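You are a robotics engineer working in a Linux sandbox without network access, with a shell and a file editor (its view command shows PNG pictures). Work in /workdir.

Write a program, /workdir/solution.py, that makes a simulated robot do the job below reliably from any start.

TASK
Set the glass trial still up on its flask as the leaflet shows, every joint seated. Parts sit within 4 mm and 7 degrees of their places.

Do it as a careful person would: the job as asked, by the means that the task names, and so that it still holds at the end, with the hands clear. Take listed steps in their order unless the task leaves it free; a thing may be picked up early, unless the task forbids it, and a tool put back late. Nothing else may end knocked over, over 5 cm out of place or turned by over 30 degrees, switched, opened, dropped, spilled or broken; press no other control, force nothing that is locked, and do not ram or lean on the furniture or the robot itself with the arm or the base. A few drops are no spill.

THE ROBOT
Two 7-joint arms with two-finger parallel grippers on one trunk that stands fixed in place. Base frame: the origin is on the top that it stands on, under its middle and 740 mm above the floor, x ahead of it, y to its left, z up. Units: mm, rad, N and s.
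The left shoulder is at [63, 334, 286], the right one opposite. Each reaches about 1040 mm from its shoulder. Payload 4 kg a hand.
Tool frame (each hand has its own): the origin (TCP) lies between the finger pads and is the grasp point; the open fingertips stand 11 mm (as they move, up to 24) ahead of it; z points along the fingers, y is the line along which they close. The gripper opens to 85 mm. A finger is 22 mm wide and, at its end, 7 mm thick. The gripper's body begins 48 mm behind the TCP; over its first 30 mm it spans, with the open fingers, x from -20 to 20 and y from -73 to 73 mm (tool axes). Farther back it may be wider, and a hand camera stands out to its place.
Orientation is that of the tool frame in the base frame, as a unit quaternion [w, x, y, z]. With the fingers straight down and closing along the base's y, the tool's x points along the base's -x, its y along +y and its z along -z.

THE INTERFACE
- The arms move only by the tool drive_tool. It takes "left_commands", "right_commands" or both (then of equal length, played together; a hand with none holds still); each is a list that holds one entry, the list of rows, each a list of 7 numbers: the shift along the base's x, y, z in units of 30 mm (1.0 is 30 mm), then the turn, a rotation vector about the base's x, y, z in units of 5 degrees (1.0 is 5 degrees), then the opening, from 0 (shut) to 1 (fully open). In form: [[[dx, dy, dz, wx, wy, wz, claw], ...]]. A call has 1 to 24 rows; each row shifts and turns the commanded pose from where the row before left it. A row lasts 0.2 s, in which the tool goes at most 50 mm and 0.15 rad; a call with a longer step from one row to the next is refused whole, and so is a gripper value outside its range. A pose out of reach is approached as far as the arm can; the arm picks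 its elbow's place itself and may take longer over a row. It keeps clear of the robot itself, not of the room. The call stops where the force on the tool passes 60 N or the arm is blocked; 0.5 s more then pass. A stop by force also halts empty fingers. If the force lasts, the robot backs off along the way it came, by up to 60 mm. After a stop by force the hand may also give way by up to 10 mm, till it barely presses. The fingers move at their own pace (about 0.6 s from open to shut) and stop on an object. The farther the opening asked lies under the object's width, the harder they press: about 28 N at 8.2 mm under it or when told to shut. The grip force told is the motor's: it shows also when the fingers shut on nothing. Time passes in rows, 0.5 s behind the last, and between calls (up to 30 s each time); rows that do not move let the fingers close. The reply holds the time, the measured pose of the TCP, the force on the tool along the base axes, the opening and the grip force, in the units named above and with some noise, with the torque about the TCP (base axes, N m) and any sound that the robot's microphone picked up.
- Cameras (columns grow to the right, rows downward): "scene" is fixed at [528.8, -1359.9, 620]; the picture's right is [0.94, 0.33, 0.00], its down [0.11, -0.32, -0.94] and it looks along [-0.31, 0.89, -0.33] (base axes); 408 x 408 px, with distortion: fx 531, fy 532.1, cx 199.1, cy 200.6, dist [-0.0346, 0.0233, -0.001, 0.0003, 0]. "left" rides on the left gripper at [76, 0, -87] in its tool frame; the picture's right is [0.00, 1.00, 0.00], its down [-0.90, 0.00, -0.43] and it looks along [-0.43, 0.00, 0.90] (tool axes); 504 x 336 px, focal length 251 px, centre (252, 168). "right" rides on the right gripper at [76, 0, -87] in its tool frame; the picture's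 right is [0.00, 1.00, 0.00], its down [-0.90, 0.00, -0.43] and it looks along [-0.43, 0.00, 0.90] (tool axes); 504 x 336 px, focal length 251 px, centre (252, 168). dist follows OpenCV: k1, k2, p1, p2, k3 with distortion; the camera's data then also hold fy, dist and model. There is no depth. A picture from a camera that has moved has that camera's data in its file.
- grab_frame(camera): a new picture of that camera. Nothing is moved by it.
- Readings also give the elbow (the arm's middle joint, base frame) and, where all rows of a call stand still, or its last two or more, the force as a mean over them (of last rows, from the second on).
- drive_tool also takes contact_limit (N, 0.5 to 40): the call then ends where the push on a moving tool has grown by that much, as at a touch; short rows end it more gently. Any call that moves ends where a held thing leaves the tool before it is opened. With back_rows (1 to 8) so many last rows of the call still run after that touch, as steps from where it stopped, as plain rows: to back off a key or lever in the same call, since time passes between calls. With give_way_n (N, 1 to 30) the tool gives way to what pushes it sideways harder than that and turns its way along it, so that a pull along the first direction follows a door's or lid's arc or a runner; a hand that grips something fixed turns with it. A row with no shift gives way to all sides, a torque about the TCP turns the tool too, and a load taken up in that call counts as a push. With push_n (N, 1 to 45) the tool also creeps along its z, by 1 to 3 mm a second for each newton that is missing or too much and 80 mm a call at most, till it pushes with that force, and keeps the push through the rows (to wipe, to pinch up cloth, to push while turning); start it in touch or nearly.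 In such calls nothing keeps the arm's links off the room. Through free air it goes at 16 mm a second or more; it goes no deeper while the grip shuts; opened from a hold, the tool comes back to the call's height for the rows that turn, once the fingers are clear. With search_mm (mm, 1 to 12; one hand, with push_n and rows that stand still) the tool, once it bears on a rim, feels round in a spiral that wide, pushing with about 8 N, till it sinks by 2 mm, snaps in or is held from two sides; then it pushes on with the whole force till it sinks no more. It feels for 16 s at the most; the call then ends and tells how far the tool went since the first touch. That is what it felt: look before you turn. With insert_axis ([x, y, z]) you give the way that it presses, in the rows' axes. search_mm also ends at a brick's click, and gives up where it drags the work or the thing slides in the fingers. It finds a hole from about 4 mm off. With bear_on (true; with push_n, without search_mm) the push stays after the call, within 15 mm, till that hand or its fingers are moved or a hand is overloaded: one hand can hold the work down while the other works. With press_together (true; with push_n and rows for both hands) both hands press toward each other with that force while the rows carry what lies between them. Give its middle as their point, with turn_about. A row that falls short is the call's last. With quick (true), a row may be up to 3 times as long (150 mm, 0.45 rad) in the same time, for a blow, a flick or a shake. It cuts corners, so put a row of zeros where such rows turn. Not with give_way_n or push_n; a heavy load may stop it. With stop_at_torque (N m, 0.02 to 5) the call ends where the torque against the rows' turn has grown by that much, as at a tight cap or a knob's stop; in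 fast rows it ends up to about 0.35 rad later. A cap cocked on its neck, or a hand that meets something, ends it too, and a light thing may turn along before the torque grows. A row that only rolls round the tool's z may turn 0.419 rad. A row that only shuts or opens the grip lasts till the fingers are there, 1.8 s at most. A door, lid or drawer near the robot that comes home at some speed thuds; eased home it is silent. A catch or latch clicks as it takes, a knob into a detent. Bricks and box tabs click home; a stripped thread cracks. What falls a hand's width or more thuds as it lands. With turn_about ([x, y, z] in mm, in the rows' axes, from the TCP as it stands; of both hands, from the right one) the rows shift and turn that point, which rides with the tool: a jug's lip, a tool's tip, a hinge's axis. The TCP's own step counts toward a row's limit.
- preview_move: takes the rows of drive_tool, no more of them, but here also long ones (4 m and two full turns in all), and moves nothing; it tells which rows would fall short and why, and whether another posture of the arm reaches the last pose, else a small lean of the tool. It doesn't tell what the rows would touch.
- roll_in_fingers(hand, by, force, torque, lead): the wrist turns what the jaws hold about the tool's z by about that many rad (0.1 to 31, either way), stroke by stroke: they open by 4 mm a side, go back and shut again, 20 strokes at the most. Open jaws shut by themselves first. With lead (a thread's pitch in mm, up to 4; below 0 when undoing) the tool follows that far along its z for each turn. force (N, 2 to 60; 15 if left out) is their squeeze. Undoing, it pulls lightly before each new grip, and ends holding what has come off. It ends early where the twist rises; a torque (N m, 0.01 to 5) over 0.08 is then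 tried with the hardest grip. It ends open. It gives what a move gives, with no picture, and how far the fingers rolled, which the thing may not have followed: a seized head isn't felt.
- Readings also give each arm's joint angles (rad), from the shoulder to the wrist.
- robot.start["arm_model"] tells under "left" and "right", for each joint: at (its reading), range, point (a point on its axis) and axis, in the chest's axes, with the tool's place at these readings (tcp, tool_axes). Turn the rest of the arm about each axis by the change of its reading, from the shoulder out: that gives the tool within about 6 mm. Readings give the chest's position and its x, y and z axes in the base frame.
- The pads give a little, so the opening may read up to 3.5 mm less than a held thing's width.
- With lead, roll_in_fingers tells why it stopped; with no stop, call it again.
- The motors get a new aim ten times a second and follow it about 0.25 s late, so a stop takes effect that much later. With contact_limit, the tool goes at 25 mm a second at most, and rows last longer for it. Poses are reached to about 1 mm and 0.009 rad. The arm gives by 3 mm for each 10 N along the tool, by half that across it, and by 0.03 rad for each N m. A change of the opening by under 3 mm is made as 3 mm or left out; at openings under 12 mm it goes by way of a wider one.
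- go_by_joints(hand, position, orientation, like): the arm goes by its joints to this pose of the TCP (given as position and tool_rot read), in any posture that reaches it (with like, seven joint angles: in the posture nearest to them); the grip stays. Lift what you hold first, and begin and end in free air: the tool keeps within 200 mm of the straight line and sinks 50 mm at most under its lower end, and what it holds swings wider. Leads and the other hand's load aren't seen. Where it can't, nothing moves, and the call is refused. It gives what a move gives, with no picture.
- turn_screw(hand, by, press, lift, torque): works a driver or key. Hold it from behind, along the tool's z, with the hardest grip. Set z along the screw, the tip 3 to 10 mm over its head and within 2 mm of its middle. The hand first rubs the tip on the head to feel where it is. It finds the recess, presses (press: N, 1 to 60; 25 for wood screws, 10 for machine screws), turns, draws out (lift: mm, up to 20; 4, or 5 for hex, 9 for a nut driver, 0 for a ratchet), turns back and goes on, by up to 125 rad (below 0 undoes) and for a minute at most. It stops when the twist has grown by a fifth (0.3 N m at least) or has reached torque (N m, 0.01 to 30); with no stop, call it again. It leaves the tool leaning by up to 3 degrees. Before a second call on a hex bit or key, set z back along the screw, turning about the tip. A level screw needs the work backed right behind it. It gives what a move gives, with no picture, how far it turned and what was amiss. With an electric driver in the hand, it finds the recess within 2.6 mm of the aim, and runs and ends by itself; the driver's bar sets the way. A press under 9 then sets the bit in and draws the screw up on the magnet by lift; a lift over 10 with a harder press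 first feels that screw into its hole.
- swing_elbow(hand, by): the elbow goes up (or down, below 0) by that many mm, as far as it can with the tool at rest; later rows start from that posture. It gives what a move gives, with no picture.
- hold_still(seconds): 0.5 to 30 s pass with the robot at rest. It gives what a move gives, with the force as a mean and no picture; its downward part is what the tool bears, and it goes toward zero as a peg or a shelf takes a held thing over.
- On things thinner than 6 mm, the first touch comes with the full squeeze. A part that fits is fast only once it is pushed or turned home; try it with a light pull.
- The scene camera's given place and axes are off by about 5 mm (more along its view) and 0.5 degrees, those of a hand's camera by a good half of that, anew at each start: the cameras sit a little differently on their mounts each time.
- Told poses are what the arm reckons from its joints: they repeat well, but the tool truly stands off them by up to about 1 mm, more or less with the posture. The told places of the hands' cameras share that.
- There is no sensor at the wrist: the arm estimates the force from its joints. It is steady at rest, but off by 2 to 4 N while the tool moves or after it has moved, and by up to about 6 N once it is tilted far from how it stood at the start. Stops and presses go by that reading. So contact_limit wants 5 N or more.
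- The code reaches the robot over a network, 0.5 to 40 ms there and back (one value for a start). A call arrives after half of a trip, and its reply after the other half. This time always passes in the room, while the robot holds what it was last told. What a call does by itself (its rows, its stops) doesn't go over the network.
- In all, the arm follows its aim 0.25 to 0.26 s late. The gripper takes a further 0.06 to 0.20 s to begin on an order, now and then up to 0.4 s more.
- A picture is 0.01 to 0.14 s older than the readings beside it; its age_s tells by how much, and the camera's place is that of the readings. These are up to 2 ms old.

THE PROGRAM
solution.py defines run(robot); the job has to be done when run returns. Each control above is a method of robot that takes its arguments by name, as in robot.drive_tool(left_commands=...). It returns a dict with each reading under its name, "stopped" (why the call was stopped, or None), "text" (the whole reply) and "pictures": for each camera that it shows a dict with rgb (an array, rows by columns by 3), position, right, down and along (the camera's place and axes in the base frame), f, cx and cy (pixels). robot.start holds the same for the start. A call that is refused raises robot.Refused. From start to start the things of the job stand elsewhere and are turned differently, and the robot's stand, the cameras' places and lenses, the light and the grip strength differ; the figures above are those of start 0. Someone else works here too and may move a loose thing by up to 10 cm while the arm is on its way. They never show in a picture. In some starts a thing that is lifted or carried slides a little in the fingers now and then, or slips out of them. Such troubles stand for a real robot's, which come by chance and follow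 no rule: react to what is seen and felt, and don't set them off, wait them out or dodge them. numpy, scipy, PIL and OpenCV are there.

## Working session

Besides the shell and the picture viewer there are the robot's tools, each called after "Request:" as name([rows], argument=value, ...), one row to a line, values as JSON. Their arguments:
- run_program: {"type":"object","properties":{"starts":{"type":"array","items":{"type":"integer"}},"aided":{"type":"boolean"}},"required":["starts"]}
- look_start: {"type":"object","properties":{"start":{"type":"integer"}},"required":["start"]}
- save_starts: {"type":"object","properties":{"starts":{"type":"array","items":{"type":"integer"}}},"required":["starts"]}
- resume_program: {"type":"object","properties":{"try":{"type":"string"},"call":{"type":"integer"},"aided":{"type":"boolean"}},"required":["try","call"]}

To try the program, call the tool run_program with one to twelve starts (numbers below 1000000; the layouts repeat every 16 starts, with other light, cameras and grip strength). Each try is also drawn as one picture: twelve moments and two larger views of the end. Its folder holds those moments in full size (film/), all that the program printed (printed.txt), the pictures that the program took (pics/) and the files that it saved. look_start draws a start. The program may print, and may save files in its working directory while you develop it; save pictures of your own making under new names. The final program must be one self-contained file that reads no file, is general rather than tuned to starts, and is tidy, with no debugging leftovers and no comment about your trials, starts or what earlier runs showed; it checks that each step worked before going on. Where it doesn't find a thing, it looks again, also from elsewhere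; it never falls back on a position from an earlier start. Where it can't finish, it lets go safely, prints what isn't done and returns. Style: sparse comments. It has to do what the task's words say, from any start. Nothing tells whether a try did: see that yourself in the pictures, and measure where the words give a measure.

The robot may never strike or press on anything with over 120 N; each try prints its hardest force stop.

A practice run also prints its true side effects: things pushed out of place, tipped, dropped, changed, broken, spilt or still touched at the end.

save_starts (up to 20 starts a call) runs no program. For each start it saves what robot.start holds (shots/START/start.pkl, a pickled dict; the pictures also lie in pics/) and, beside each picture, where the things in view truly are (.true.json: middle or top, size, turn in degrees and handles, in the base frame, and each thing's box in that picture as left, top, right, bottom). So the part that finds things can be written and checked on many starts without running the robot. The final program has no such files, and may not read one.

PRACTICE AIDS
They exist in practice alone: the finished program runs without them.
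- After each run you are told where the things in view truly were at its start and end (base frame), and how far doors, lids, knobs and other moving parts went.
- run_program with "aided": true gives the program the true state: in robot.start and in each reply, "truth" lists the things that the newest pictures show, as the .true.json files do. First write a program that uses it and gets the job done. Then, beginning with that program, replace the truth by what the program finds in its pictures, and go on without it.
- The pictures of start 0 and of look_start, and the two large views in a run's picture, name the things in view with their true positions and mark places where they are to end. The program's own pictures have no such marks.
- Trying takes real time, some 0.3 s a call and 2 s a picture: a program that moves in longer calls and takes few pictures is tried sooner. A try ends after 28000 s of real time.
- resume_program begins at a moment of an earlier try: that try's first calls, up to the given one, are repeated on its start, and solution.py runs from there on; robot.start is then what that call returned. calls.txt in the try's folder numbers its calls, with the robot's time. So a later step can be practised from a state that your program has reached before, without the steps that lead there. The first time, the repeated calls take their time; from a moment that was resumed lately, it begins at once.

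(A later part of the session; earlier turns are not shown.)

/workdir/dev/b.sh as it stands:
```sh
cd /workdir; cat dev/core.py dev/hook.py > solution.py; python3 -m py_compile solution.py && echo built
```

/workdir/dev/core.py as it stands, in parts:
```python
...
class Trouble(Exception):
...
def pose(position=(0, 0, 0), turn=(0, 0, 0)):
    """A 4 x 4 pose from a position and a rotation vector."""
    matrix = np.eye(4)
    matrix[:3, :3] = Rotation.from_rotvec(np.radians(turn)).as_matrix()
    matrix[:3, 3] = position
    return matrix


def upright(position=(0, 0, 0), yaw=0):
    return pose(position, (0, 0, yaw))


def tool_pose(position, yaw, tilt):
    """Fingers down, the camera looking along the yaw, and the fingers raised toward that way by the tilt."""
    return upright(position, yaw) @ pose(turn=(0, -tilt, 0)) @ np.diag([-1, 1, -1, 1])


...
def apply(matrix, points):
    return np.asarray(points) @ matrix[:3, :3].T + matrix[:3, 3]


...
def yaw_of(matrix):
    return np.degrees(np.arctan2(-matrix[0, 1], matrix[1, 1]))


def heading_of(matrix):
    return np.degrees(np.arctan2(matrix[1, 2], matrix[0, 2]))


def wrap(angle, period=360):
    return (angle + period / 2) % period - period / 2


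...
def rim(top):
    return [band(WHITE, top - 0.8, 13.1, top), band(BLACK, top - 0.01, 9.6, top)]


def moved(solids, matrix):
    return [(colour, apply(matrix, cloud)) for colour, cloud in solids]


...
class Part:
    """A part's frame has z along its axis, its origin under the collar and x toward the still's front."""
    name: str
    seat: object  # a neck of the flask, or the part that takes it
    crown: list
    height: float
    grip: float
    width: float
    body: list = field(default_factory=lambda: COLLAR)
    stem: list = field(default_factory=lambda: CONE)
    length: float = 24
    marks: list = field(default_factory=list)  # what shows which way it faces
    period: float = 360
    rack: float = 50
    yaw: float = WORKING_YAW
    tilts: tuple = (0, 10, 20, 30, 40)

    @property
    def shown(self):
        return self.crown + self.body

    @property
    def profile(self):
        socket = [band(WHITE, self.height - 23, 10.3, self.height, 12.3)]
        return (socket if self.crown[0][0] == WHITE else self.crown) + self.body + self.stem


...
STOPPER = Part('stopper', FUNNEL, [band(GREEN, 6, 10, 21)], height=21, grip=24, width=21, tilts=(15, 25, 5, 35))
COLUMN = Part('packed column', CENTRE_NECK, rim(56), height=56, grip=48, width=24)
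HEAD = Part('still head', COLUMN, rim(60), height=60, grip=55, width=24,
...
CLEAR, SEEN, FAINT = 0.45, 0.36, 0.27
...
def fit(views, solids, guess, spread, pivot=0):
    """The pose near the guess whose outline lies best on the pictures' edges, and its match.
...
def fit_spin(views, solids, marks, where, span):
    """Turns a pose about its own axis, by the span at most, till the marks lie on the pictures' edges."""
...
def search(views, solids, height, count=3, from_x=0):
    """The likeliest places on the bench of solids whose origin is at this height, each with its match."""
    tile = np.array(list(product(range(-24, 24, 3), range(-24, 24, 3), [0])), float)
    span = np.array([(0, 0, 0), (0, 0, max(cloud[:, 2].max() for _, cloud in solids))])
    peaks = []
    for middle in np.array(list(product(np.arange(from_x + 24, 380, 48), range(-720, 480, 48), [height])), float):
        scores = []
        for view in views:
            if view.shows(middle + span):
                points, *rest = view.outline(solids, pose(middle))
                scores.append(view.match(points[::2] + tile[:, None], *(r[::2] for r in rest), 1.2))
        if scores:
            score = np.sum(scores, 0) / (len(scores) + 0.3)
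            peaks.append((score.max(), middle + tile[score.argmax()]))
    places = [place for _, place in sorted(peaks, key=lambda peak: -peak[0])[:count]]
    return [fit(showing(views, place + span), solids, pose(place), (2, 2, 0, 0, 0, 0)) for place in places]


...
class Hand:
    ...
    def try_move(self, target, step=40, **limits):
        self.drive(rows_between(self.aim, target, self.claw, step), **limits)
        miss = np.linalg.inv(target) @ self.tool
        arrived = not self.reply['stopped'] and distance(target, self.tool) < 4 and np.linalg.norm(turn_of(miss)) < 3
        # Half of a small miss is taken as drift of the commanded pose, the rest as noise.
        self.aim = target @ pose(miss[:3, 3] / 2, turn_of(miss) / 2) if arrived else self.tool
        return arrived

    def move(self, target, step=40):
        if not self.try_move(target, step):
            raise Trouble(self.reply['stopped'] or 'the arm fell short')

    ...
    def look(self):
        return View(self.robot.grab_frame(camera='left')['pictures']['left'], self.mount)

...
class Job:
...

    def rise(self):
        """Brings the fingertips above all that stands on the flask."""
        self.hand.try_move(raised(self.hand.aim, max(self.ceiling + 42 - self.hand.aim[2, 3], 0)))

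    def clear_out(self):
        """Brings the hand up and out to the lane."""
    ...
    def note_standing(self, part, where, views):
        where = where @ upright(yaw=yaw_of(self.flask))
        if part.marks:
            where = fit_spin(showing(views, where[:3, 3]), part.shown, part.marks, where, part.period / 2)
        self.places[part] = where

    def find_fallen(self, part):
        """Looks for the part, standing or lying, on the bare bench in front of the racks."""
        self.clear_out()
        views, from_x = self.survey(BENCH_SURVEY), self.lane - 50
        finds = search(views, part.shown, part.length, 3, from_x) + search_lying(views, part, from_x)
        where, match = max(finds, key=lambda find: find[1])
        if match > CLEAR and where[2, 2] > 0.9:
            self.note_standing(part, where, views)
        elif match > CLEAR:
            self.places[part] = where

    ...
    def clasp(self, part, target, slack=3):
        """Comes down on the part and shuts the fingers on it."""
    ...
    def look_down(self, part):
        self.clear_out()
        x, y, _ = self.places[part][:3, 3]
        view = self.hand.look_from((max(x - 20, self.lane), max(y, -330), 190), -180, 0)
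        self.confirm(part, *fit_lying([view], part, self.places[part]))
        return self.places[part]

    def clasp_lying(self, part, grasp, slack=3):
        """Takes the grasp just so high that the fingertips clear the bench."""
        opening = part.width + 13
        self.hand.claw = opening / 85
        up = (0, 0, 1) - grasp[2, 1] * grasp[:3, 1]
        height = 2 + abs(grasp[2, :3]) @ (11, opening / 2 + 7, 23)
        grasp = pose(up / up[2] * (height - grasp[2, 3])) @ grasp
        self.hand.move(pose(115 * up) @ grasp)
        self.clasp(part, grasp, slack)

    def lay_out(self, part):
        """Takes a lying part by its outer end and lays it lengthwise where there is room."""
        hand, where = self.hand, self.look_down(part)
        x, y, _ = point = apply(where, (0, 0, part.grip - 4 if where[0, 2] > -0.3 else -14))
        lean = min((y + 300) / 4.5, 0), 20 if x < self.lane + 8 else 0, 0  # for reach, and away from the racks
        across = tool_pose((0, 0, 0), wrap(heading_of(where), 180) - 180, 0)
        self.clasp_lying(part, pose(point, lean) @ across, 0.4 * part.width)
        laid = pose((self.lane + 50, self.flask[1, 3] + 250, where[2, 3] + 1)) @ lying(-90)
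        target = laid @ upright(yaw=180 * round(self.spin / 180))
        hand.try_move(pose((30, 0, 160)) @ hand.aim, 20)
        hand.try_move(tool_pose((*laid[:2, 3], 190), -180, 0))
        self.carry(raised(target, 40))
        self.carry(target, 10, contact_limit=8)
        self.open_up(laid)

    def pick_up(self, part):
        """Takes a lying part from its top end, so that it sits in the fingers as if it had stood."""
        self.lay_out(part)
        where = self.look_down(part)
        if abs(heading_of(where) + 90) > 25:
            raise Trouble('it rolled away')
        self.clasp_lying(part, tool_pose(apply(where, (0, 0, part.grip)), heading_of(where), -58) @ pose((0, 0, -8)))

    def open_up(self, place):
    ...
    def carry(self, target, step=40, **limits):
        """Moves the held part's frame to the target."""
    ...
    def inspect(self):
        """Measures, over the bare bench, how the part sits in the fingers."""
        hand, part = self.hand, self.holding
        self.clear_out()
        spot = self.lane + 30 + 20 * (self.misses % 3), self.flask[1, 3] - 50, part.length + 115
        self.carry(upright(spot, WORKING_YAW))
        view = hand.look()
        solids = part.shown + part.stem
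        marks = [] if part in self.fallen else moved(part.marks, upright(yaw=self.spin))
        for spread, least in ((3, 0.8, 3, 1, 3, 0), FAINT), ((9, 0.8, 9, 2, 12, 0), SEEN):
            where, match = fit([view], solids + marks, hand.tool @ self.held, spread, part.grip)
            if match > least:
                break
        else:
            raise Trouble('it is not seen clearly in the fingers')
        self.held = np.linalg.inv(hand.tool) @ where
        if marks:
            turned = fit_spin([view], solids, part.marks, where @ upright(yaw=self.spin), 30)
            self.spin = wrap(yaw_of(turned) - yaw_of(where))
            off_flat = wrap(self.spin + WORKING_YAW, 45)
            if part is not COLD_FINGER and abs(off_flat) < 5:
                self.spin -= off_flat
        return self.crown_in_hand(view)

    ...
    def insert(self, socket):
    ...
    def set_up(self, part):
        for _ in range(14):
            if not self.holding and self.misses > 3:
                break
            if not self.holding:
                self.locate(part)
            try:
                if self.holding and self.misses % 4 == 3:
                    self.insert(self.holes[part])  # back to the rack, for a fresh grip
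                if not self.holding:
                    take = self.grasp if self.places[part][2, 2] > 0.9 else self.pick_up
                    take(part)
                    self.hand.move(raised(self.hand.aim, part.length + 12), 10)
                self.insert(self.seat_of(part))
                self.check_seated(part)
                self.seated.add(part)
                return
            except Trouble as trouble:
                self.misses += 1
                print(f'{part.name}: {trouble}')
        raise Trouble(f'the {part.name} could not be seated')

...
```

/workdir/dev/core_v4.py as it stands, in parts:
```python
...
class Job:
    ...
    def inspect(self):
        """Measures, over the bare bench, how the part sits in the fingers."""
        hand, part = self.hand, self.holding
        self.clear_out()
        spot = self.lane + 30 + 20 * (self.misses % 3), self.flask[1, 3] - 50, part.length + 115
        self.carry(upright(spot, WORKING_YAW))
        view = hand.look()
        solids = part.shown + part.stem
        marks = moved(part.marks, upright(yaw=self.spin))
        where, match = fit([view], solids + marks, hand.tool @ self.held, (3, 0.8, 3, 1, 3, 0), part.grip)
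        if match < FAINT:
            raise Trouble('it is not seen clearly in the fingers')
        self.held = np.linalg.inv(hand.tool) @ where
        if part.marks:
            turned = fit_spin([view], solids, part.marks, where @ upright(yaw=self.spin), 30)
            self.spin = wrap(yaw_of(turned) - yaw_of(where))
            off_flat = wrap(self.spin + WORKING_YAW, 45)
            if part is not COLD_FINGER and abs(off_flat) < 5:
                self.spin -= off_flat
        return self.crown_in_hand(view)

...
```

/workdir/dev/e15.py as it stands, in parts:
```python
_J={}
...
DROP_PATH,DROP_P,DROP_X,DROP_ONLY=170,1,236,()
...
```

```bash
cd /workdir; show(){ awk -v P="===== $2" '$0==P{p=1;next} /^=====/{p=0} p' runs/034_start$1/log.txt | awk '/DROP/{q=1} q' | awk '/FALLEN/{r=1} r' | grep -E "$4" | grep -v "PIC" | sed 's/  */ /g; s/stopped in row.*/STOP/' | cut -c1-135 | head -$3; echo; }; show 13 "feed funnel" 22 "fit (insp|fit_l|grasp)|clasp |TROUBLE|FALLEN|insert.*stopped"; show 15 "feed funnel" 12 "fit (insp|fit_l|grasp)|clasp |lay_out|TROUBLE|FALLEN|stopped"; show 6 "cold finger" 14 "fit (insp|grasp|crown)|TROUBLE|FALLEN"
```

```text
FALLEN feed funnel [ 255.6 -229.3 24. ] yaw -5.2 lean [0. 0.] | true [ 254.5 -230. 24. ] y-4 t0
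 fit grasp [ 254.6 -229.9 24. ] yaw -5.2 lean [0. 0.] m 0.67 moved [-1. -0.6 0. ] | true [ 254.5 -230. 24. ] y-4 t0
 #119 164s clasp [255.5, -227.0, 95.5] F[-0.5, 0.4, 1.0] w46.2
 #120 165s clasp [256.1, -227.2, 97.6] F[0.8, 0.4, 2.8] w24.5
 fit inspect [ 267. -206.6 136.2] yaw -112.2 lean [ 0.5 -0.2] m 0.49 moved [-3.5 -7. -2.5] | true [ 270.5 -200. 139. ] y0 t0
 #129 174s insert [119.7, -99.4, 233.7] F[0.2, 1.0, 1.5] w24.5 STOP
!! TROUBLE insert it did not go home
 fit inspect [ 290.5 -200.7 139. ] yaw -112.4 lean [-0.1 -0.1] m 0.50 moved [-0.4 -0.2 -0.2] | true [ 293.5 -194. 142. ] y0 t1
 #138 187s insert [119.7, -98.9, 233.6] F[0.2, 0.1, 2.4] w24.5 STOP
!! TROUBLE insert it did not go home
 fit inspect [ 309.4 -201.3 138.3] yaw -112.5 lean [0.2 0. ] m 0.48 moved [-1. -1. -0.6] | true [ 313.5 -193. 142. ] y0 t1
 #147 200s insert [119.8, -98.5, 233.7] F[-2.2, 0.7, 0.4] w24.5 STOP
!! TROUBLE insert it did not go home
 fit inspect [ 271.4 -198.5 140. ] yaw -112.6 lean [-0.2 -0.1] m 0.49 moved [0.3 0.4 0.1] | true [ 275.5 -191. 143. ] y-1 t1
 #156 213s insert [170.1, -425.5, 147.4] F[-1.4, -0.1, 1.1] w24.5 STOP
!! TROUBLE insert it did not go home
 fit inspect [ 289.8 -199.5 139.8] yaw -112.8 lean [-0.1 0.3] m 0.47 moved [-0.1 0.1 0.4] | true [ 293.5 -192. 143. ] y-1 t1
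 #165 224s insert [120.7, -98.1, 233.6] F[-0.6, 0.1, 0.5] w24.5 STOP
!! TROUBLE insert it did not go home
 fit inspect [ 310.6 -199. 139.5] yaw -112.3 lean [-0.1 -0.1] m 0.48 moved [ 0.3 0.4 -0.6] | true [ 314.5 -192. 143. ] y0 t1
 #174 238s insert [120.0, -99.5, 233.5] F[-0.1, 0.5, 1.0] w24.5 STOP
!! TROUBLE insert it did not go home

FALLEN feed funnel [ 266.7 -300.9 14.2] mid [ 280.9 -279.1 14.7] heading 57 t89 spin 0 | true [ 281. -279. 14.] y53 t87
 fit fit_lying [ 266.6 -299.7 16.8] mid [ 280.4 -277.8 14.9] heading 58 t94 spin 0 m 0.81 moved [-0. 1.2 2.6] | true [ 281. -279. 14.] 
 #96 148s clasp [299.4, -248.5, 26.1] F[-1.6, -2.2, 1.0] w37.1
 #97 149s clasp [299.4, -248.5, 26.2] F[-1.6, -2.1, 1.4] w25.9
 #98 152s lay_out [329.1, -249.2, 187.0] F[-2.2, -1.5, -1.7] w25.9
 #99 154s lay_out [290.6, 100.6, 190.0] F[-1.3, -0.9, -0.7] w25.9
 #100 157s lay_out [289.8, 40.4, 71.5] F[0.0, -2.1, 0.5] w25.9
 #101 159s lay_out [290.5, 40.6, 31.8] F[-0.4, -1.8, 0.8] w25.9
 fit fit_lying [293.5 99.4 17.8] mid [293.4 73.4 16.8] heading -90 t92 spin -0 m 0.81 moved [ 3. -0.9 0. ] | true [291. 73. 14.] y-94 t
 #108 174s clasp [292.5, 26.9, 23.9] F[-0.6, -2.3, 2.4] w37.1
 #109 176s clasp [292.6, 26.9, 23.9] F[-0.9, -2.6, 2.9] w25.3
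 #111 177s clear_out [292.2, 27.2, 69.7] F[0.5, -1.1, 1.0] w0.0 STOP

FALLEN cold finger [ 311.7 -161.9 15.5] mid [ 312.6 -162.3 15.4] heading -26 t94 spin -0 | true [ 312. -162. 14.] y-208 t93
 fit inspect [ 270. -199.6 160.6] yaw -112.5 lean [ 0.4 -0.3] m 0.35 moved [0.1 0.6 1.3] | true [ 269. -203. 157.] y-258 t3
 fit crown_in_hand [ 269.2 -199.3 160.5] yaw -112.5 lean [ 0.4 -0.3] m 0.21 moved [-0.8 0.3 -0.1] | true [ 269. -203. 157.] y-258 t3
 fit crown_in_hand [ 117.1 -150.1 306.6] yaw 180.0 lean [-0.1 -0.1] m 0.21 moved [-0. 0.6 0.2] | true [ 114. -151. 303.] y34 t3
!! TROUBLE insert it did not go home
 fit inspect [ 290. -200.1 159.3] yaw -112.5 lean [-0.4 -0.8] m 0.40 moved [-0.4 -0.7 -0.3] | true [ 289. -202. 157.] y-259 t2
 fit crown_in_hand [ 291.3 -200.7 159.5] yaw -112.5 lean [-0.4 -0.8] m 0.24 moved [ 1.3 -0.6 0.1] | true [ 289. -202. 157.] y-259 t2
 fit crown_in_hand [ 116.8 -149.6 305.9] yaw 179.8 lean [-0. -0.1] m 0.22 moved [ 0. 1.1 -0.2] | true [ 114. -151. 303.] y34 t2
!! TROUBLE insert it slid in the fingers
 fit inspect [ 310.3 -200.7 158.4] yaw -112.5 lean [-0.5 -0.3] m 0.46 moved [-0.2 -0.8 -0.9] | true [ 309. -202. 157.] y-258 t1
 fit crown_in_hand [ 311.8 -201.4 158.5] yaw -112.5 lean [-0.5 -0.3] m 0.23 moved [ 1.5 -0.6 0.2] | true [ 309. -202. 157.] y-258 t1
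 fit crown_in_hand [ 115.9 -151.9 305.6] yaw 179.9 lean [-0.1 -0. ] m 0.22 moved [-0. -1.3 -0.1] | true [ 114. -150. 304.] y34 t1
!! TROUBLE check_seated it sits askew
 fit grasp [ 114.6 -151.3 256. ] yaw -151.3 lean [0. 0.] m 0.59 moved [ 0.5 -0.8 0. ] | true [ 115. -150. 256.] y34 t0
```

```bash
cd /workdir && python3 - <<'EOF'
import glob,re,numpy as np,collections
E=collections.defaultdict(list)
for f in sorted(glob.glob('runs/01[5-9]*/log.txt')+glob.glob('runs/02[01]*/log.txt')+glob.glob('runs/03*/log.txt')):
    part=None;drop=False
    for l in open(f):
        if l.startswith('====='): part=l[6:].strip(); drop=False
        if 'DROP' in l: drop=True
        m=re.search(r'fit inspect \[(.*?)\].* m (\S+) moved \[(.*?)\].*true \[(.*?)\]',l)
        if m and not drop:
            e=np.array(m[1].split(),float)-np.array(m[4].split(),float)
            if part=='still head': e+=(-2,4.2,0)
            E[part].append((np.linalg.norm(e[:2]),float(m[2]),f.split('/')[1],e.round(1),m[3]))
for p,v in E.items():
    d=np.array([x[0] for x in v]); print(p,len(v),np.percentile(d,[50,90,100]).round(1),'match',np.percentile([x[1] for x in v],[0,10,50]).round(2))
    for x in v:
        if x[0]>3.5: print('     ',x[2],x[3],x[1],'moved',x[4])
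EOF
```

```text
thermometer adapter 83 [1.  1.5 2.1] match [0.41 0.46 0.5 ]
thermometer 87 [0.8 1.6 2. ] match [0.48 0.51 0.53]
feed funnel 72 [1.1 2.2 4.5] match [0.52 0.56 0.58]
      015_start37 [-0.8 -4.4 -0.8] 0.65 moved  0.4 -0.  -5.2
      016_start53 [-1.3 -3.5 -1. ] 0.6 moved -1.4 -4.   0. 
      017_start68 [-1.5 -3.9 -0.8] 0.61 moved -1.6 -3.1 -0.7
stopper 79 [0.7 1.2 2. ] match [0.4  0.42 0.46]
packed column 62 [0.8 1.4 2. ] match [0.61 0.63 0.65]
still head 57 [0.9 1.5 2.1] match [0.57 0.59 0.61]
cold finger 53 [1.3 1.9 2.8] match [0.43 0.46 0.51]
```

```bash
cd /workdir && python3 - <<'EOF'
s=open('dev/core.py').read()
def rep(a,b,n=1):
    global s
    assert s.count(a)==n,(s.count(a),a)
    s=s.replace(a,b)
rep('''        marks = [] if part in self.fallen else moved(part.marks, upright(yaw=self.spin))
        for spread, least in ((3, 0.8, 3, 1, 3, 0), FAINT), ((9, 0.8, 9, 2, 12, 0), SEEN):
            where, match = fit([view], solids + marks, hand.tool @ self.held, spread, part.grip)
            if match > least:
                break
        else:
            raise Trouble('it is not seen clearly in the fingers')
''','''        marks = moved(part.marks, upright(yaw=self.spin))
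        where, match = fit([view], solids + marks, hand.tool @ self.held, (3, 0.8, 3, 1, 3, 0), part.grip)
        if self.misses:
            far, far_match = fit([view], solids + marks, hand.tool @ self.held, (9, 0.8, 9, 2, 12, 0), part.grip)
            if far_match > max(match + 0.04, SEEN):
                where, match = far, far_match
        if match < FAINT:
            raise Trouble('it is not seen clearly in the fingers')
''')
rep('''        if marks:
            turned = fit_spin(''','''        if part.marks:
            turned = fit_spin(''')
rep('''    @property
    def profile(self):''','''    @property
    def lying_grip(self):
        """Off the bench only a corner of the pads gets hold, so it has to be near the top end."""
        return max(self.grip, top_of(self.crown) - 5)

    @property
    def profile(self):''')
rep('''def moved(solids, matrix):''','''def top_of(solids):
    return max(cloud[:, 2].max() for _, cloud in solids)


def moved(solids, matrix):''')
rep("max(cloud[:, 2].max() for _, cloud in solids))])","top_of(solids))])")
rep("part.grip - 4 if where[0, 2] > -0.3 else -14","part.lying_grip - 4 if where[0, 2] > -0.3 else -14")
rep('''        where = self.look_down(part)
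        if abs(heading_of(where) + 90) > 25:
            raise Trouble('it rolled away')
        self.clasp_lying(part, tool_pose(apply(where, (0, 0, part.grip)), heading_of(where), -58) @ pose((0, 0, -8)))
''','''        hand, where = self.hand, self.look_down(part)
        if abs(heading_of(where) + 90) > 25:
            raise Trouble('it rolled away')
        grasp = tool_pose(apply(where, (0, 0, part.lying_grip)), heading_of(where), -58) @ pose((0, 0, -8))
        self.clasp_lying(part, grasp)
        if part.marks:
            where = hand.tool @ self.held
            turned = fit_spin([hand.look()], part.shown, part.marks, where, part.period / 2)
            self.spin = yaw_of(np.linalg.inv(where) @ turned)
''')
open('dev/core.py','w').write(s)
EOF
cat > dev/e15b.py <<'EOF'
DROP_ONLY=('feed funnel','still head','cold finger','packed column'); DROP_P=0.85; DROP_X=255; DROP_PATH=90
EOF
cat dev/core.py dev/hook.py dev/e15.py dev/e15b.py > solution.py; python3 -m py_compile solution.py && echo ok; awk 'length>120' dev/core.py
```

```text
ok
```

Request:
run_program(starts=[11,13,15,16,17,18], aided=true)

```text
start 11: the program ran to its end; ended at 373 s after 262 calls; force stops 0; side effects: bs head on the floor; picture: runs/035_start11/film.png
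truly, at the start (base frame, mm): still head middle [171.0, -371.0, 68.0], turned 90.0 degrees; thermometer middle [165.0, -502.0, 81.0], turned 90.0 degrees; feed funnel middle [167.0, -437.0, 76.0], turned 90.0 degrees; stopper middle [165.0, -305.0, 49.0], turned 90.0 degrees
truly, at the end (base frame, mm): packed column middle [115.0, -150.0, 156.0], turned 89.0 degrees; still head middle [249.0, -210.0, -722.0], turned -2.0 degrees; cold finger middle [165.0, 5.0, 51.0], turned 90.0 degrees; thermometer adapter middle [115.0, -191.0, 138.0], turned 90.0 degrees; thermometer middle [115.0, -192.0, 148.0], turned 90.0 degrees; feed funnel middle [117.0, -110.0, 162.0], turned 90.0 degrees; stopper middle [115.0, -110.0, 211.0], turned 91.0 degrees; trial still leaflet middle [-132.0, -433.0, 133.0], turned 91.0 degrees
thermometer adapter: it slid in the fingers
DROP feed funnel [ 266. -234.  207.]
feed funnel: it slipped out of the fingers
feed funnel: it slid in the fingers
DROP packed column [256. -57. 192.]
packed column: it slipped out of the fingers
DROP still head [ 258. -249.  196.]
still head: it slipped out of the fingers
still head: it slipped out of the fingers
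Stopped: the still head was not found
Not done: still head, cold finger

start 13: the program ran to its end; ended at 517 s after 375 calls; force stops 0; side effects: none; picture: runs/035_start13/film.png
truly, at the start (base frame, mm): packed column middle [165.0, 137.0, 66.0], turned 90.0 degrees; still head middle [171.0, -371.0, 68.0], turned 90.0 degrees; cold finger middle [165.0, 5.0, 51.0], turned 90.0 degrees; thermometer adapter middle [165.0, 71.0, 52.0], turned 90.0 degrees; thermometer middle [165.0, -502.0, 81.0], turned 90.0 degrees; feed funnel middle [166.0, -437.0, 76.0], turned 90.0 degrees; stopper middle [165.0, -305.0, 49.0], turned 90.0 degrees
truly, at the end (base frame, mm): packed column middle [115.0, -150.0, 156.0], turned 45.0 degrees; still head middle [122.0, -150.0, 214.0], turned 90.0 degrees; cold finger middle [116.0, -150.0, 257.0], turned 90.0 degrees; thermometer adapter middle [115.0, -191.0, 138.0], turned 90.0 degrees; thermometer middle [115.0, -191.0, 148.0], turned 90.0 degrees; feed funnel middle [117.0, -110.0, 162.0], turned 88.0 degrees; stopper middle [115.0, -110.0, 211.0], turned 83.0 degrees; trial still leaflet middle [-182.0, -410.0, 133.0], turned 87.0 degrees
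DROP feed funnel [ 265. -234.  208.]
feed funnel: it slipped out of the fingers
stopper: it is turned by -12 degrees
DROP packed column [259. -92. 193.]
packed column: it slipped out of the fingers
packed column: it did not go home
packed column: it did not go home
packed column: it slid in the fingers
packed column: it did not go home
packed column: it did not go home
packed column: it did not go home
packed column: it did not go home
packed column: it did not go home
packed column: it did not go home
DROP still head [ 258. -250.  196.]
still head: it slipped out of the fingers
The still is set up.

start 15: the program ran to its end; ended at 526 s after 334 calls; force stops 0; side effects: none; picture: runs/035_start15/film.png
truly, at the start (base frame, mm): packed column middle [165.0, 137.0, 66.0], turned 90.0 degrees; still head middle [171.0, -371.0, 68.0], turned 90.0 degrees; cold finger middle [165.0, 5.0, 51.0], turned 90.0 degrees; thermometer adapter middle [165.0, 71.0, 52.0], turned 90.0 degrees; thermometer middle [165.0, -502.0, 81.0], turned 90.0 degrees; feed funnel middle [167.0, -437.0, 76.0], turned 90.0 degrees; stopper middle [165.0, -305.0, 49.0], turned 90.0 degrees
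truly, at the end (base frame, mm): packed column middle [115.0, -150.0, 156.0], turned 84.0 degrees; still head middle [122.0, -150.0, 214.0], turned 90.0 degrees; cold finger middle [221.0, -94.0, 14.0], turned 65.0 degrees; thermometer adapter middle [116.0, -191.0, 138.0], turned 90.0 degrees; thermometer middle [116.0, -191.0, 148.0], turned 90.0 degrees; feed funnel middle [117.0, -110.0, 162.0], turned 90.0 degrees; stopper middle [115.0, -111.0, 211.0], turned 90.0 degrees; trial still leaflet middle [-154.0, -407.0, 133.0], turned 90.0 degrees
DROP feed funnel [ 259. -271.  203.]
feed funnel: it slipped out of the fingers
feed funnel: stopped in row 4 (left hand): the held thing left the tool; the commanded pose is now the measured one
feed funnel: it slipped out of the fingers
feed funnel: it slipped out of the fingers
DROP packed column [259. -92. 193.]
packed column: it slipped out of the fingers
DROP still head [ 261. -238.  198.]
still head: it slipped out of the fingers
DROP cold finger [ 256. -123.  193.]
cold finger: it slipped out of the fingers
cold finger: the fingers met something on the way down
cold finger: the fingers met something on the way down
cold finger: the fingers met something on the way down
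Stopped: the cold finger could not be seated
Not done: cold finger

start 16: the program ran to its end; ended at 287 s after 206 calls; force stops 0; side effects: none; picture: runs/035_start16/film.png
truly, at the start (base frame, mm): packed column middle [165.0, 137.0, 66.0], turned 90.0 degrees; still head middle [171.0, -371.0, 68.0], turned 90.0 degrees; cold finger middle [165.0, 5.0, 51.0], turned 90.0 degrees; thermometer adapter middle [165.0, 71.0, 52.0], turned 90.0 degrees; thermometer middle [165.0, -502.0, 81.0], turned 90.0 degrees; feed funnel middle [167.0, -437.0, 76.0], turned 90.0 degrees; stopper middle [165.0, -305.0, 49.0], turned 90.0 degrees
truly, at the end (base frame, mm): packed column middle [115.0, -150.0, 156.0], turned 90.0 degrees; still head middle [226.0, -195.0, 24.0], turned -1.0 degrees; cold finger middle [165.0, 5.0, 51.0], turned 90.0 degrees; thermometer adapter middle [115.0, -190.0, 138.0], turned 90.0 degrees; thermometer middle [115.0, -190.0, 148.0], turned 90.0 degrees; feed funnel middle [116.0, -110.0, 162.0], turned 91.0 degrees; stopper middle [115.0, -110.0, 211.0], turned 90.0 degrees; trial still leaflet middle [-173.0, -340.0, 133.0], turned 87.0 degrees
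DROP feed funnel [ 265. -234.  208.]
feed funnel: it slipped out of the fingers
DROP still head [ 257. -250.  196.]
still head: it slipped out of the fingers
still head: the fingers met something on the way down
still head: the fingers met something on the way down
still head: the fingers met something on the way down
Stopped: the still head could not be seated
Not done: still head, cold finger

start 17: the program ran to its end; ended at 426 s after 299 calls; force stops 0; side effects: none; picture: runs/035_start17/film.png
truly, at the start (base frame, mm): packed column middle [165.0, 137.0, 66.0], turned 90.0 degrees; still head middle [171.0, -371.0, 68.0], turned 90.0 degrees; cold finger middle [165.0, 5.0, 51.0], turned 90.0 degrees; thermometer adapter middle [165.0, 71.0, 52.0], turned 90.0 degrees; thermometer middle [165.0, -502.0, 81.0], turned 90.0 degrees; feed funnel middle [167.0, -437.0, 76.0], turned 90.0 degrees; stopper middle [165.0, -305.0, 49.0], turned 90.0 degrees
truly, at the end (base frame, mm): packed column middle [115.0, -150.0, 156.0], turned 90.0 degrees; still head middle [121.0, -151.0, 214.0], turned 90.0 degrees; cold finger middle [115.0, -151.0, 257.0], turned 91.0 degrees; thermometer adapter middle [115.0, -191.0, 138.0], turned 90.0 degrees; thermometer middle [115.0, -191.0, 148.0], turned 90.0 degrees; feed funnel middle [116.0, -110.0, 162.0], turned 92.0 degrees; stopper middle [114.0, -110.0, 211.0], turned 89.0 degrees; trial still leaflet middle [-160.0, -483.0, 133.0], turned 97.0 degrees
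DROP feed funnel [ 258. -271.  203.]
feed funnel: it slipped out of the fingers
DROP packed column [259. -92. 193.]
packed column: it slipped out of the fingers
DROP still head [ 257. -250.  197.]
still head: it slipped out of the fingers
DROP cold finger [ 262. -162.  195.]
cold finger: it slipped out of the fingers
The still is set up.

start 18: the program ran to its end; ended at 567 s after 371 calls; force stops 0; side effects: none; picture: runs/035_start18/film.png
truly, at the start (base frame, mm): packed column middle [165.0, 137.0, 66.0], turned 90.0 degrees; still head middle [171.0, -371.0, 68.0], turned 90.0 degrees; cold finger middle [165.0, 5.0, 51.0], turned 90.0 degrees; thermometer adapter middle [165.0, 71.0, 52.0], turned 90.0 degrees; thermometer middle [165.0, -502.0, 81.0], turned 90.0 degrees; feed funnel middle [166.0, -437.0, 76.0], turned 90.0 degrees; stopper middle [165.0, -305.0, 49.0], turned 90.0 degrees
truly, at the end (base frame, mm): packed column middle [115.0, -150.0, 156.0], turned 89.0 degrees; still head middle [121.0, -150.0, 214.0], turned 90.0 degrees; cold finger middle [115.0, -150.0, 257.0], turned 90.0 degrees; thermometer adapter middle [115.0, -190.0, 138.0], turned 90.0 degrees; thermometer middle [115.0, -190.0, 148.0], turned 90.0 degrees; feed funnel middle [116.0, -110.0, 162.0], turned 89.0 degrees; stopper middle [114.0, -110.0, 211.0], turned 90.0 degrees; trial still leaflet middle [-162.0, -324.0, 133.0], turned 86.0 degrees
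DROP feed funnel [ 272. -197.  213.]
feed funnel: it slipped out of the fingers
feed funnel: it sits askew
DROP packed column [255. -57. 193.]
packed column: it slipped out of the fingers
DROP still head [ 266. -219.  200.]
still head: it slipped out of the fingers
still head: it is not seen clearly in the fingers
still head: it sits askew
DROP cold finger [ 263. -162.  195.]
cold finger: it slipped out of the fingers
The still is set up.
```

```bash
cd /workdir && show(){ awk -v P="===== $2" '$0==P{p=1;next} /^=====/{p=0} p' runs/035_start$1/log.txt | awk '/DROP/{q=1} q' | awk '/FALLEN/{r=1} r' | grep -E "$4" | grep -v "PIC" | sed 's/  */ /g; s/stopped in row.*/STOP/' | cut -c1-135 | head -$3; echo; }; show 13 "packed column" 18 "fit (insp|grasp)|clasp |TROUBLE|FALLEN|insert.*stopped"; show 15 "feed funnel" 16 "fit (insp|grasp)|clasp |FALLEN|stopped|set_up"; show 11 "still head" 12 "fit (insp|grasp)|clasp |lay_out|FALLEN|stopped"; grep -E "scale" runs/035_start13/log.txt | cut -c1-100; grep -n "PIC inspect" runs/035_start13/log.txt | sed -n 6,7p
```

```text
FALLEN packed column [ 289.5 -125.4 16.6] mid [ 299.7 -137.7 15.7] heading -50 t93 spin 0 | true [ 299. -140. 13.] y-53 t91
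 #189 259s clasp [318.6, -162.8, 25.6] F[0.0, -1.6, 1.1] w36.7
 #190 260s clasp [318.3, -162.6, 25.1] F[0.1, -0.7, 0.0] w24.8
 #201 285s clasp [289.9, 40.5, 24.0] F[1.5, 0.2, 1.7] w36.7
 #202 286s clasp [290.0, 40.5, 24.1] F[1.6, -0.4, 1.5] w24.5
 fit inspect [ 265. -211.2 141.1] yaw -112.5 lean [ 4.8 11.2] m 0.52 moved [ -5. -11.7 2.1] | true [ 267. -207. 142.] y-46 t14
 #211 300s insert [120.2, -137.8, 222.5] F[-0.9, -1.1, 0.0] w24.5 STOP
!! TROUBLE insert it did not go home
 fit inspect [ 290. -199.9 138.6] yaw -112.3 lean [-0.1 0.3] m 0.56 moved [-0.3 -0.4 -0.2] | true [ 290. -198. 140.] y-45 t2
 fit inspect [ 290. -200. 138.6] yaw -112.3 lean [-0.1 0.3] m 0.56 moved [-0.3 -0.4 -0.2] | true [ 290. -198. 140.] y-45 t2
 #220 313s insert [120.5, -138.0, 222.2] F[-2.0, -2.8, 0.1] w24.5 STOP
!! TROUBLE insert it did not go home
 fit inspect [ 309.7 -199.2 139.4] yaw -112.5 lean [0.2 0.1] m 0.56 moved [0.2 0. 0.2] | true [ 310. -198. 140.] y-45 t2
 fit inspect [ 309.7 -199.2 139.4] yaw -112.5 lean [0.2 0.1] m 0.56 moved [0.2 0. 0.2] | true [ 310. -198. 140.] y-45 t2
!! TROUBLE insert it slid in the fingers
 fit inspect [ 269.2 -202.7 137.3] yaw -112.6 lean [0.1 1.3] m 0.60 moved [-1.1 -3.1 -3.1] | true [ 270. -201. 138.] y-45 t3
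 fit inspect [ 269.2 -202.8 137.3] yaw -112.6 lean [0. 1.3] m 0.60 moved [-1.1 -3.2 -3.2] | true [ 270. -201. 138.] y-45 t3
!! TROUBLE insert it did not go home

FALLEN feed funnel [ 269.6 -262.5 12.4] mid [ 282.6 -240.1 14.4] heading 60 t85 spin 0 | true [ 283. -240. 14.] y52 t87
 #96 146s clasp [302.1, -203.9, 24.5] F[-1.9, -1.6, 0.3] w37.8
 #97 147s clasp [302.4, -203.6, 24.6] F[-1.7, -2.6, 0.3] w24.3
 #108 174s clasp [291.0, 22.7, 23.5] F[-0.2, -1.7, 1.6] w37.1
 #109 175s clasp [291.2, 22.6, 23.6] F[-0.4, -1.7, 1.7] w24.3
 #111 176s set_up [291.7, 22.7, 59.6] F[-0.9, -0.1, -0.3] w0.0 STOP
FALLEN feed funnel [289.9 92. 14.6] mid [290.4 66. 15.7] heading -89 t88 spin -0 | true [288. 66. 14.] y-95 t87
 #125 210s clasp [290.1, 24.4, 24.5] F[-1.8, -1.0, -0.3] w37.1
 #126 211s clasp [290.0, 24.4, 24.5] F[-1.8, -1.0, -0.1] w25.0
 #137 236s clasp [287.7, 21.6, 22.6] F[-1.5, -1.0, 0.9] w37.1
 #138 238s clasp [287.7, 21.6, 22.7] F[-1.6, -1.0, 1.1] w25.6
 #140 239s set_up [287.5, 22.4, 59.3] F[-0.8, -0.1, 0.1] w25.6
 #141 241s clear_out [287.7, 21.8, 190.4] F[-0.1, -2.5, -0.1] w0.0 STOP
FALLEN feed funnel [284.5 32.6 24. ] yaw -56.2 lean [0. 0.] | true [282.5 31. 24. ] y-54 t0
 fit grasp [283.9 32.9 24. ] yaw -56.2 lean [0. 0.] m 0.67 moved [-0.7 0.3 0. ] | true [282.5 31. 24. ] y-54 t0
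 #157 272s clasp [287.0, 33.7, 96.4] F[-2.5, -2.9, -2.0] w46.1

FALLEN still head [ 282.5 -273. 15.8] mid [ 298. -281.9 17.9] heading -30 t83 spin -0 | true [ 302. -279. 17.] y14 t74
 #233 323s clasp [328.0, -296.5, 24.8] F[1.1, -0.5, 1.1] w37.3
 #234 324s clasp [328.1, -296.4, 24.7] F[1.2, -0.4, 1.2] w24.8
 #235 327s lay_out [356.7, -296.7, 183.6] F[1.6, -1.5, 0.3] w0.0 heard: thud, thud STOP
 #236 330s lay_out [290.5, 100.6, 190.8] F[1.6, -0.2, 0.3] w0.0
 #237 333s lay_out [290.2, 50.6, 49.4] F[0.3, 0.6, 0.6] w0.0

    fit scale_spin [ 115.1 -190.6  164.1] yaw 0.0 lean [ 0.  -0.2]  m 0.63 moved [-0.   0.4  0.1]  |
    scale 1  | true [ 115. -191.  164.] y0 t0
    scale -12  | true [ 116.  -110.   212.5] y-11 t0
    scale 1  | true [ 116.  -110.   212.5] y1 t0
292:  #215 PIC inspect
306:  #224 PIC inspect
```

```bash
cd /workdir && python3 - <<'EOF'
s=open('dev/core.py').read()
def rep(a,b,n=1):
    global s
    assert s.count(a)==n,(s.count(a),a)
    s=s.replace(a,b)
rep('''        self.hand.move(pose(115 * up) @ grasp)
        self.clasp(part, grasp, slack)
''','''        above = pose(115 * up) @ grasp
        self.hand.move(above)
        self.clasp(part, grasp, slack)
        self.carry(above @ self.held, 10)
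''')
rep('''        hand.try_move(pose((30, 0, 160)) @ hand.aim, 20)
        hand.try_move(tool_pose((*laid[:2, 3], 190), -180, 0))
''','''        self.clear_out()
        hand.try_move(tool_pose((*laid[:2, 3], 190), -180, 0), 25)
''')
rep('''        self.clasp_lying(part, grasp)
        if part.marks:
''','''        self.clasp_lying(part, grasp)
        self.spin = -part.yaw
        if part.marks:
''')
rep('''                if self.holding and self.misses % 4 == 3:
                    self.insert(self.holes[part])  # back to the rack, for a fresh grip
                if not self.holding:
                    take = self.grasp if self.places[part][2, 2] > 0.9 else self.pick_up
                    take(part)
''','''                if not self.holding and not stands(self.places[part]):
                    self.pick_up(part)
                if self.holding and (self.misses % 4 == 3 or self.grip_tilt > max(part.tilts) + 5):
                    self.insert(self.holes[part])  # back to the rack, for a fresh grip
                if not self.holding:
                    self.grasp(part)
''')
rep('''    def rise(self):''','''    @property
    def grip_tilt(self):
        return np.degrees(np.arccos(np.clip(-self.held[2, 2], -1, 1)))

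    def rise(self):''')
rep("if match > CLEAR and where[2, 2] > 0.9:","if match > CLEAR and stands(where):")
rep('''def wrap(angle, period=360):''','''def stands(matrix):
    return matrix[2, 2] > 0.9


def wrap(angle, period=360):''')
rep("rim(56), height=56, grip=48, width=24)","rim(56), height=56, grip=48, width=24, tilts=(0, 10))")
open('dev/core.py','w').write(s)
EOF
cat > dev/e15b.py <<'EOF'
DROP_P=0.45; DROP_X=255; DROP_PATH=90
_u=_d
def _d2(s,rows,**lim):
    p=_J['job'].holding
    if p is COLUMN and p not in _J['plan']: _J['plan'][p]=_J['g'].uniform(0,90)
    _u(s,rows,**lim)
Hand.drive=_d2
EOF
cat dev/core.py dev/hook.py dev/e15.py dev/e15b.py > solution.py; python3 -m py_compile solution.py && echo ok; awk 'length>120' dev/core.py
```

```text
ok
```

Request:
run_program(starts=[13,19,20,21,22,23], aided=true)

```text
start 13: the program ran to its end; ended at 473 s after 344 calls; force stops 0; side effects: none; picture: runs/036_start13/film.png
truly, at the start (base frame, mm): packed column middle [165.0, 137.0, 66.0], turned 90.0 degrees; still head middle [171.0, -371.0, 68.0], turned 90.0 degrees; cold finger middle [165.0, 5.0, 51.0], turned 90.0 degrees; thermometer adapter middle [165.0, 71.0, 52.0], turned 90.0 degrees; thermometer middle [165.0, -502.0, 81.0], turned 90.0 degrees; feed funnel middle [166.0, -437.0, 76.0], turned 90.0 degrees; stopper middle [165.0, -305.0, 49.0], turned 90.0 degrees
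truly, at the end (base frame, mm): packed column middle [115.0, -150.0, 156.0], turned 90.0 degrees; still head middle [121.0, -150.0, 214.0], turned 90.0 degrees; cold finger middle [115.0, -149.0, 257.0], turned 91.0 degrees; thermometer adapter middle [116.0, -190.0, 138.0], turned 90.0 degrees; thermometer middle [116.0, -190.0, 148.0], turned 19.0 degrees; feed funnel middle [116.0, -110.0, 162.0], turned 91.0 degrees; stopper middle [114.0, -111.0, 211.0], turned 91.0 degrees; trial still leaflet middle [-182.0, -410.0, 133.0], turned 87.0 degrees
DROP thermometer [ 263. -267.  249.]
thermometer: it slipped out of the fingers
thermometer: it is turned by 16 degrees
DROP feed funnel [ 266. -233.  208.]
feed funnel: it slipped out of the fingers
feed funnel: it slid in the fingers
DROP stopper [ 271. -197.  171.]
stopper: it slipped out of the fingers
DROP packed column [255. -56. 193.]
packed column: it slipped out of the fingers
packed column: it slid in the fingers
still head: it slid in the fingers
The still is set up.

start 19: the program ran to its end; ended at 480 s after 321 calls; force stops 0; side effects: none; picture: runs/036_start19/film.png
truly, at the start (base frame, mm): packed column middle [165.0, 137.0, 66.0], turned 90.0 degrees; still head middle [171.0, -371.0, 68.0], turned 90.0 degrees; cold finger middle [165.0, 5.0, 51.0], turned 90.0 degrees; thermometer adapter middle [165.0, 71.0, 52.0], turned 90.0 degrees; thermometer middle [165.0, -502.0, 81.0], turned 90.0 degrees; feed funnel middle [166.0, -437.0, 76.0], turned 90.0 degrees; stopper middle [165.0, -305.0, 49.0], turned 90.0 degrees
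truly, at the end (base frame, mm): packed column middle [115.0, -150.0, 156.0], turned 90.0 degrees; still head middle [122.0, -150.0, 214.0], turned 90.0 degrees; cold finger middle [116.0, -150.0, 257.0], turned -89.0 degrees; thermometer adapter middle [115.0, -191.0, 138.0], turned 45.0 degrees; thermometer middle [115.0, -192.0, 148.0], turned 90.0 degrees; feed funnel middle [117.0, -110.0, 162.0], turned 90.0 degrees; stopper middle [115.0, -110.0, 211.0], turned 90.0 degrees; trial still leaflet middle [-149.0, -338.0, 133.0], turned 102.0 degrees
DROP thermometer adapter [ 260. -127.  179.]
thermometer adapter: it slipped out of the fingers
thermometer adapter: it slipped out of the fingers
feed funnel: it slid in the fingers
DROP packed column [259. -93. 193.]
packed column: it slipped out of the fingers
DROP cold finger [ 263. -162.  195.]
cold finger: it slipped out of the fingers
cold finger: it slid in the fingers
The still is set up.

start 20: the program ran to its end; ended at 405 s after 309 calls; force stops 0; side effects: none; picture: runs/036_start20/film.png
truly, at the start (base frame, mm): packed column middle [165.0, 137.0, 66.0], turned 90.0 degrees; still head middle [171.0, -371.0, 68.0], turned 90.0 degrees; cold finger middle [165.0, 5.0, 51.0], turned 90.0 degrees; thermometer adapter middle [165.0, 71.0, 52.0], turned 90.0 degrees; thermometer middle [165.0, -502.0, 81.0], turned 90.0 degrees; feed funnel middle [167.0, -437.0, 76.0], turned 90.0 degrees; stopper middle [165.0, -305.0, 49.0], turned 90.0 degrees
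truly, at the end (base frame, mm): packed column middle [115.0, -150.0, 156.0], turned 90.0 degrees; still head middle [121.0, -150.0, 214.0], turned 90.0 degrees; cold finger middle [115.0, -150.0, 257.0], turned 90.0 degrees; thermometer adapter middle [115.0, -190.0, 138.0], turned 90.0 degrees; thermometer middle [115.0, -190.0, 148.0], turned 91.0 degrees; feed funnel middle [116.0, -110.0, 162.0], turned 90.0 degrees; stopper middle [115.0, -110.0, 211.0], turned 90.0 degrees; trial still leaflet middle [-154.0, -436.0, 133.0], turned 79.0 degrees
thermometer: it is turned by -11 degrees
DROP packed column [ 262. -128.  194.]
packed column: it slipped out of the fingers
still head: it slid in the fingers
DROP cold finger [ 270. -200.  195.]
cold finger: it slipped out of the fingers
cold finger: it sits askew
The still is set up.

start 21: the program ran to its end; ended at 620 s after 411 calls; force stops 0; side effects: none; picture: runs/036_start21/film.png
truly, at the start (base frame, mm): packed column middle [165.0, 137.0, 66.0], turned 90.0 degrees; still head middle [171.0, -371.0, 68.0], turned 90.0 degrees; thermometer middle [165.0, -502.0, 81.0], turned 90.0 degrees; feed funnel middle [166.0, -437.0, 76.0], turned 90.0 degrees; stopper middle [165.0, -305.0, 49.0], turned 90.0 degrees
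truly, at the end (base frame, mm): packed column middle [115.0, -150.0, 156.0], turned 89.0 degrees; still head middle [121.0, -150.0, 214.0], turned 90.0 degrees; cold finger middle [115.0, -150.0, 257.0], turned 91.0 degrees; thermometer adapter middle [115.0, -191.0, 138.0], turned -90.0 degrees; thermometer middle [115.0, -191.0, 148.0], turned 90.0 degrees; feed funnel middle [116.0, -110.0, 162.0], turned 91.0 degrees; stopper middle [114.0, -111.0, 211.0], turned -121.0 degrees; trial still leaflet middle [-166.0, -361.0, 133.0], turned 85.0 degrees
DROP thermometer adapter [ 264. -163.  176.]
thermometer adapter: it slipped out of the fingers
DROP feed funnel [ 264. -234.  208.]
feed funnel: it slipped out of the fingers
DROP stopper [ 265. -154.  233.]
stopper: it slipped out of the fingers
stopper: it is turned by -3 degrees
DROP packed column [ 262. -128.  194.]
packed column: it slipped out of the fingers
DROP still head [ 262. -232.  198.]
still head: it slipped out of the fingers
DROP cold finger [ 262. -162.  195.]
cold finger: it slipped out of the fingers
cold finger: it sits askew
The still is set up.

start 22: the program ran to its end; ended at 401 s after 279 calls; force stops 0; side effects: none; picture: runs/036_start22/film.png
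truly, at the start (base frame, mm): packed column middle [165.0, 137.0, 66.0], turned 90.0 degrees; still head middle [171.0, -371.0, 68.0], turned 90.0 degrees; cold finger middle [165.0, 5.0, 51.0], turned 90.0 degrees; thermometer adapter middle [165.0, 71.0, 52.0], turned 90.0 degrees; thermometer middle [165.0, -502.0, 81.0], turned 90.0 degrees; feed funnel middle [166.0, -437.0, 76.0], turned 90.0 degrees; stopper middle [165.0, -305.0, 49.0], turned 90.0 degrees; trial still leaflet middle [-112.0, -494.0, 133.0], turned 86.0 degrees
truly, at the end (base frame, mm): packed column middle [115.0, -150.0, 156.0], turned 82.0 degrees; still head middle [121.0, -151.0, 214.0], turned 90.0 degrees; cold finger middle [115.0, -151.0, 257.0], turned 91.0 degrees; thermometer adapter middle [114.0, -191.0, 138.0], turned 90.0 degrees; thermometer middle [114.0, -191.0, 148.0], turned 90.0 degrees; feed funnel middle [117.0, -110.0, 162.0], turned 92.0 degrees; stopper middle [115.0, -111.0, 211.0], turned 90.0 degrees; trial still leaflet middle [-112.0, -494.0, 133.0], turned 86.0 degrees
DROP thermometer adapter [ 260. -127.  179.]
thermometer adapter: it slipped out of the fingers
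DROP packed column [258. -92. 193.]
packed column: it slipped out of the fingers
DROP still head [ 262. -232.  198.]
still head: it slipped out of the fingers
The still is set up.

start 23: the program ran to its end; ended at 166 s after 105 calls; force stops 0; side effects: none; picture: runs/036_start23/film.png
truly, at the start (base frame, mm): packed column middle [165.0, 137.0, 66.0], turned 90.0 degrees; still head middle [171.0, -371.0, 68.0], turned 90.0 degrees; cold finger middle [165.0, 5.0, 51.0], turned 90.0 degrees; thermometer adapter middle [165.0, 71.0, 52.0], turned 90.0 degrees; thermometer middle [165.0, -502.0, 81.0], turned 90.0 degrees; feed funnel middle [166.0, -437.0, 76.0], turned 90.0 degrees; stopper middle [165.0, -305.0, 49.0], turned 90.0 degrees; trial still leaflet middle [-107.0, -441.0, 133.0], turned 88.0 degrees
truly, at the end (base frame, mm): packed column middle [165.0, 137.0, 66.0], turned 90.0 degrees; still head middle [171.0, -371.0, 68.0], turned 90.0 degrees; cold finger middle [165.0, 5.0, 51.0], turned 90.0 degrees; thermometer adapter middle [116.0, -190.0, 138.0], turned 89.0 degrees; thermometer middle [199.0, -262.0, 6.0], turned 102.0 degrees; feed funnel middle [166.0, -437.0, 76.0], turned 90.0 degrees; stopper middle [165.0, -305.0, 49.0], turned 90.0 degrees; trial still leaflet middle [-107.0, -441.0, 133.0], turned 88.0 degrees
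DROP thermometer adapter [ 260. -126.  179.]
thermometer adapter: it slipped out of the fingers
DROP thermometer [ 263. -268.  251.]
thermometer: it slipped out of the fingers
thermometer: the fingers met something on the way down
thermometer: the fingers met something on the way down
thermometer: the fingers met something on the way down
Stopped: the thermometer could not be seated
Not done: thermometer, feed funnel, stopper, packed column, still head, cold finger
```

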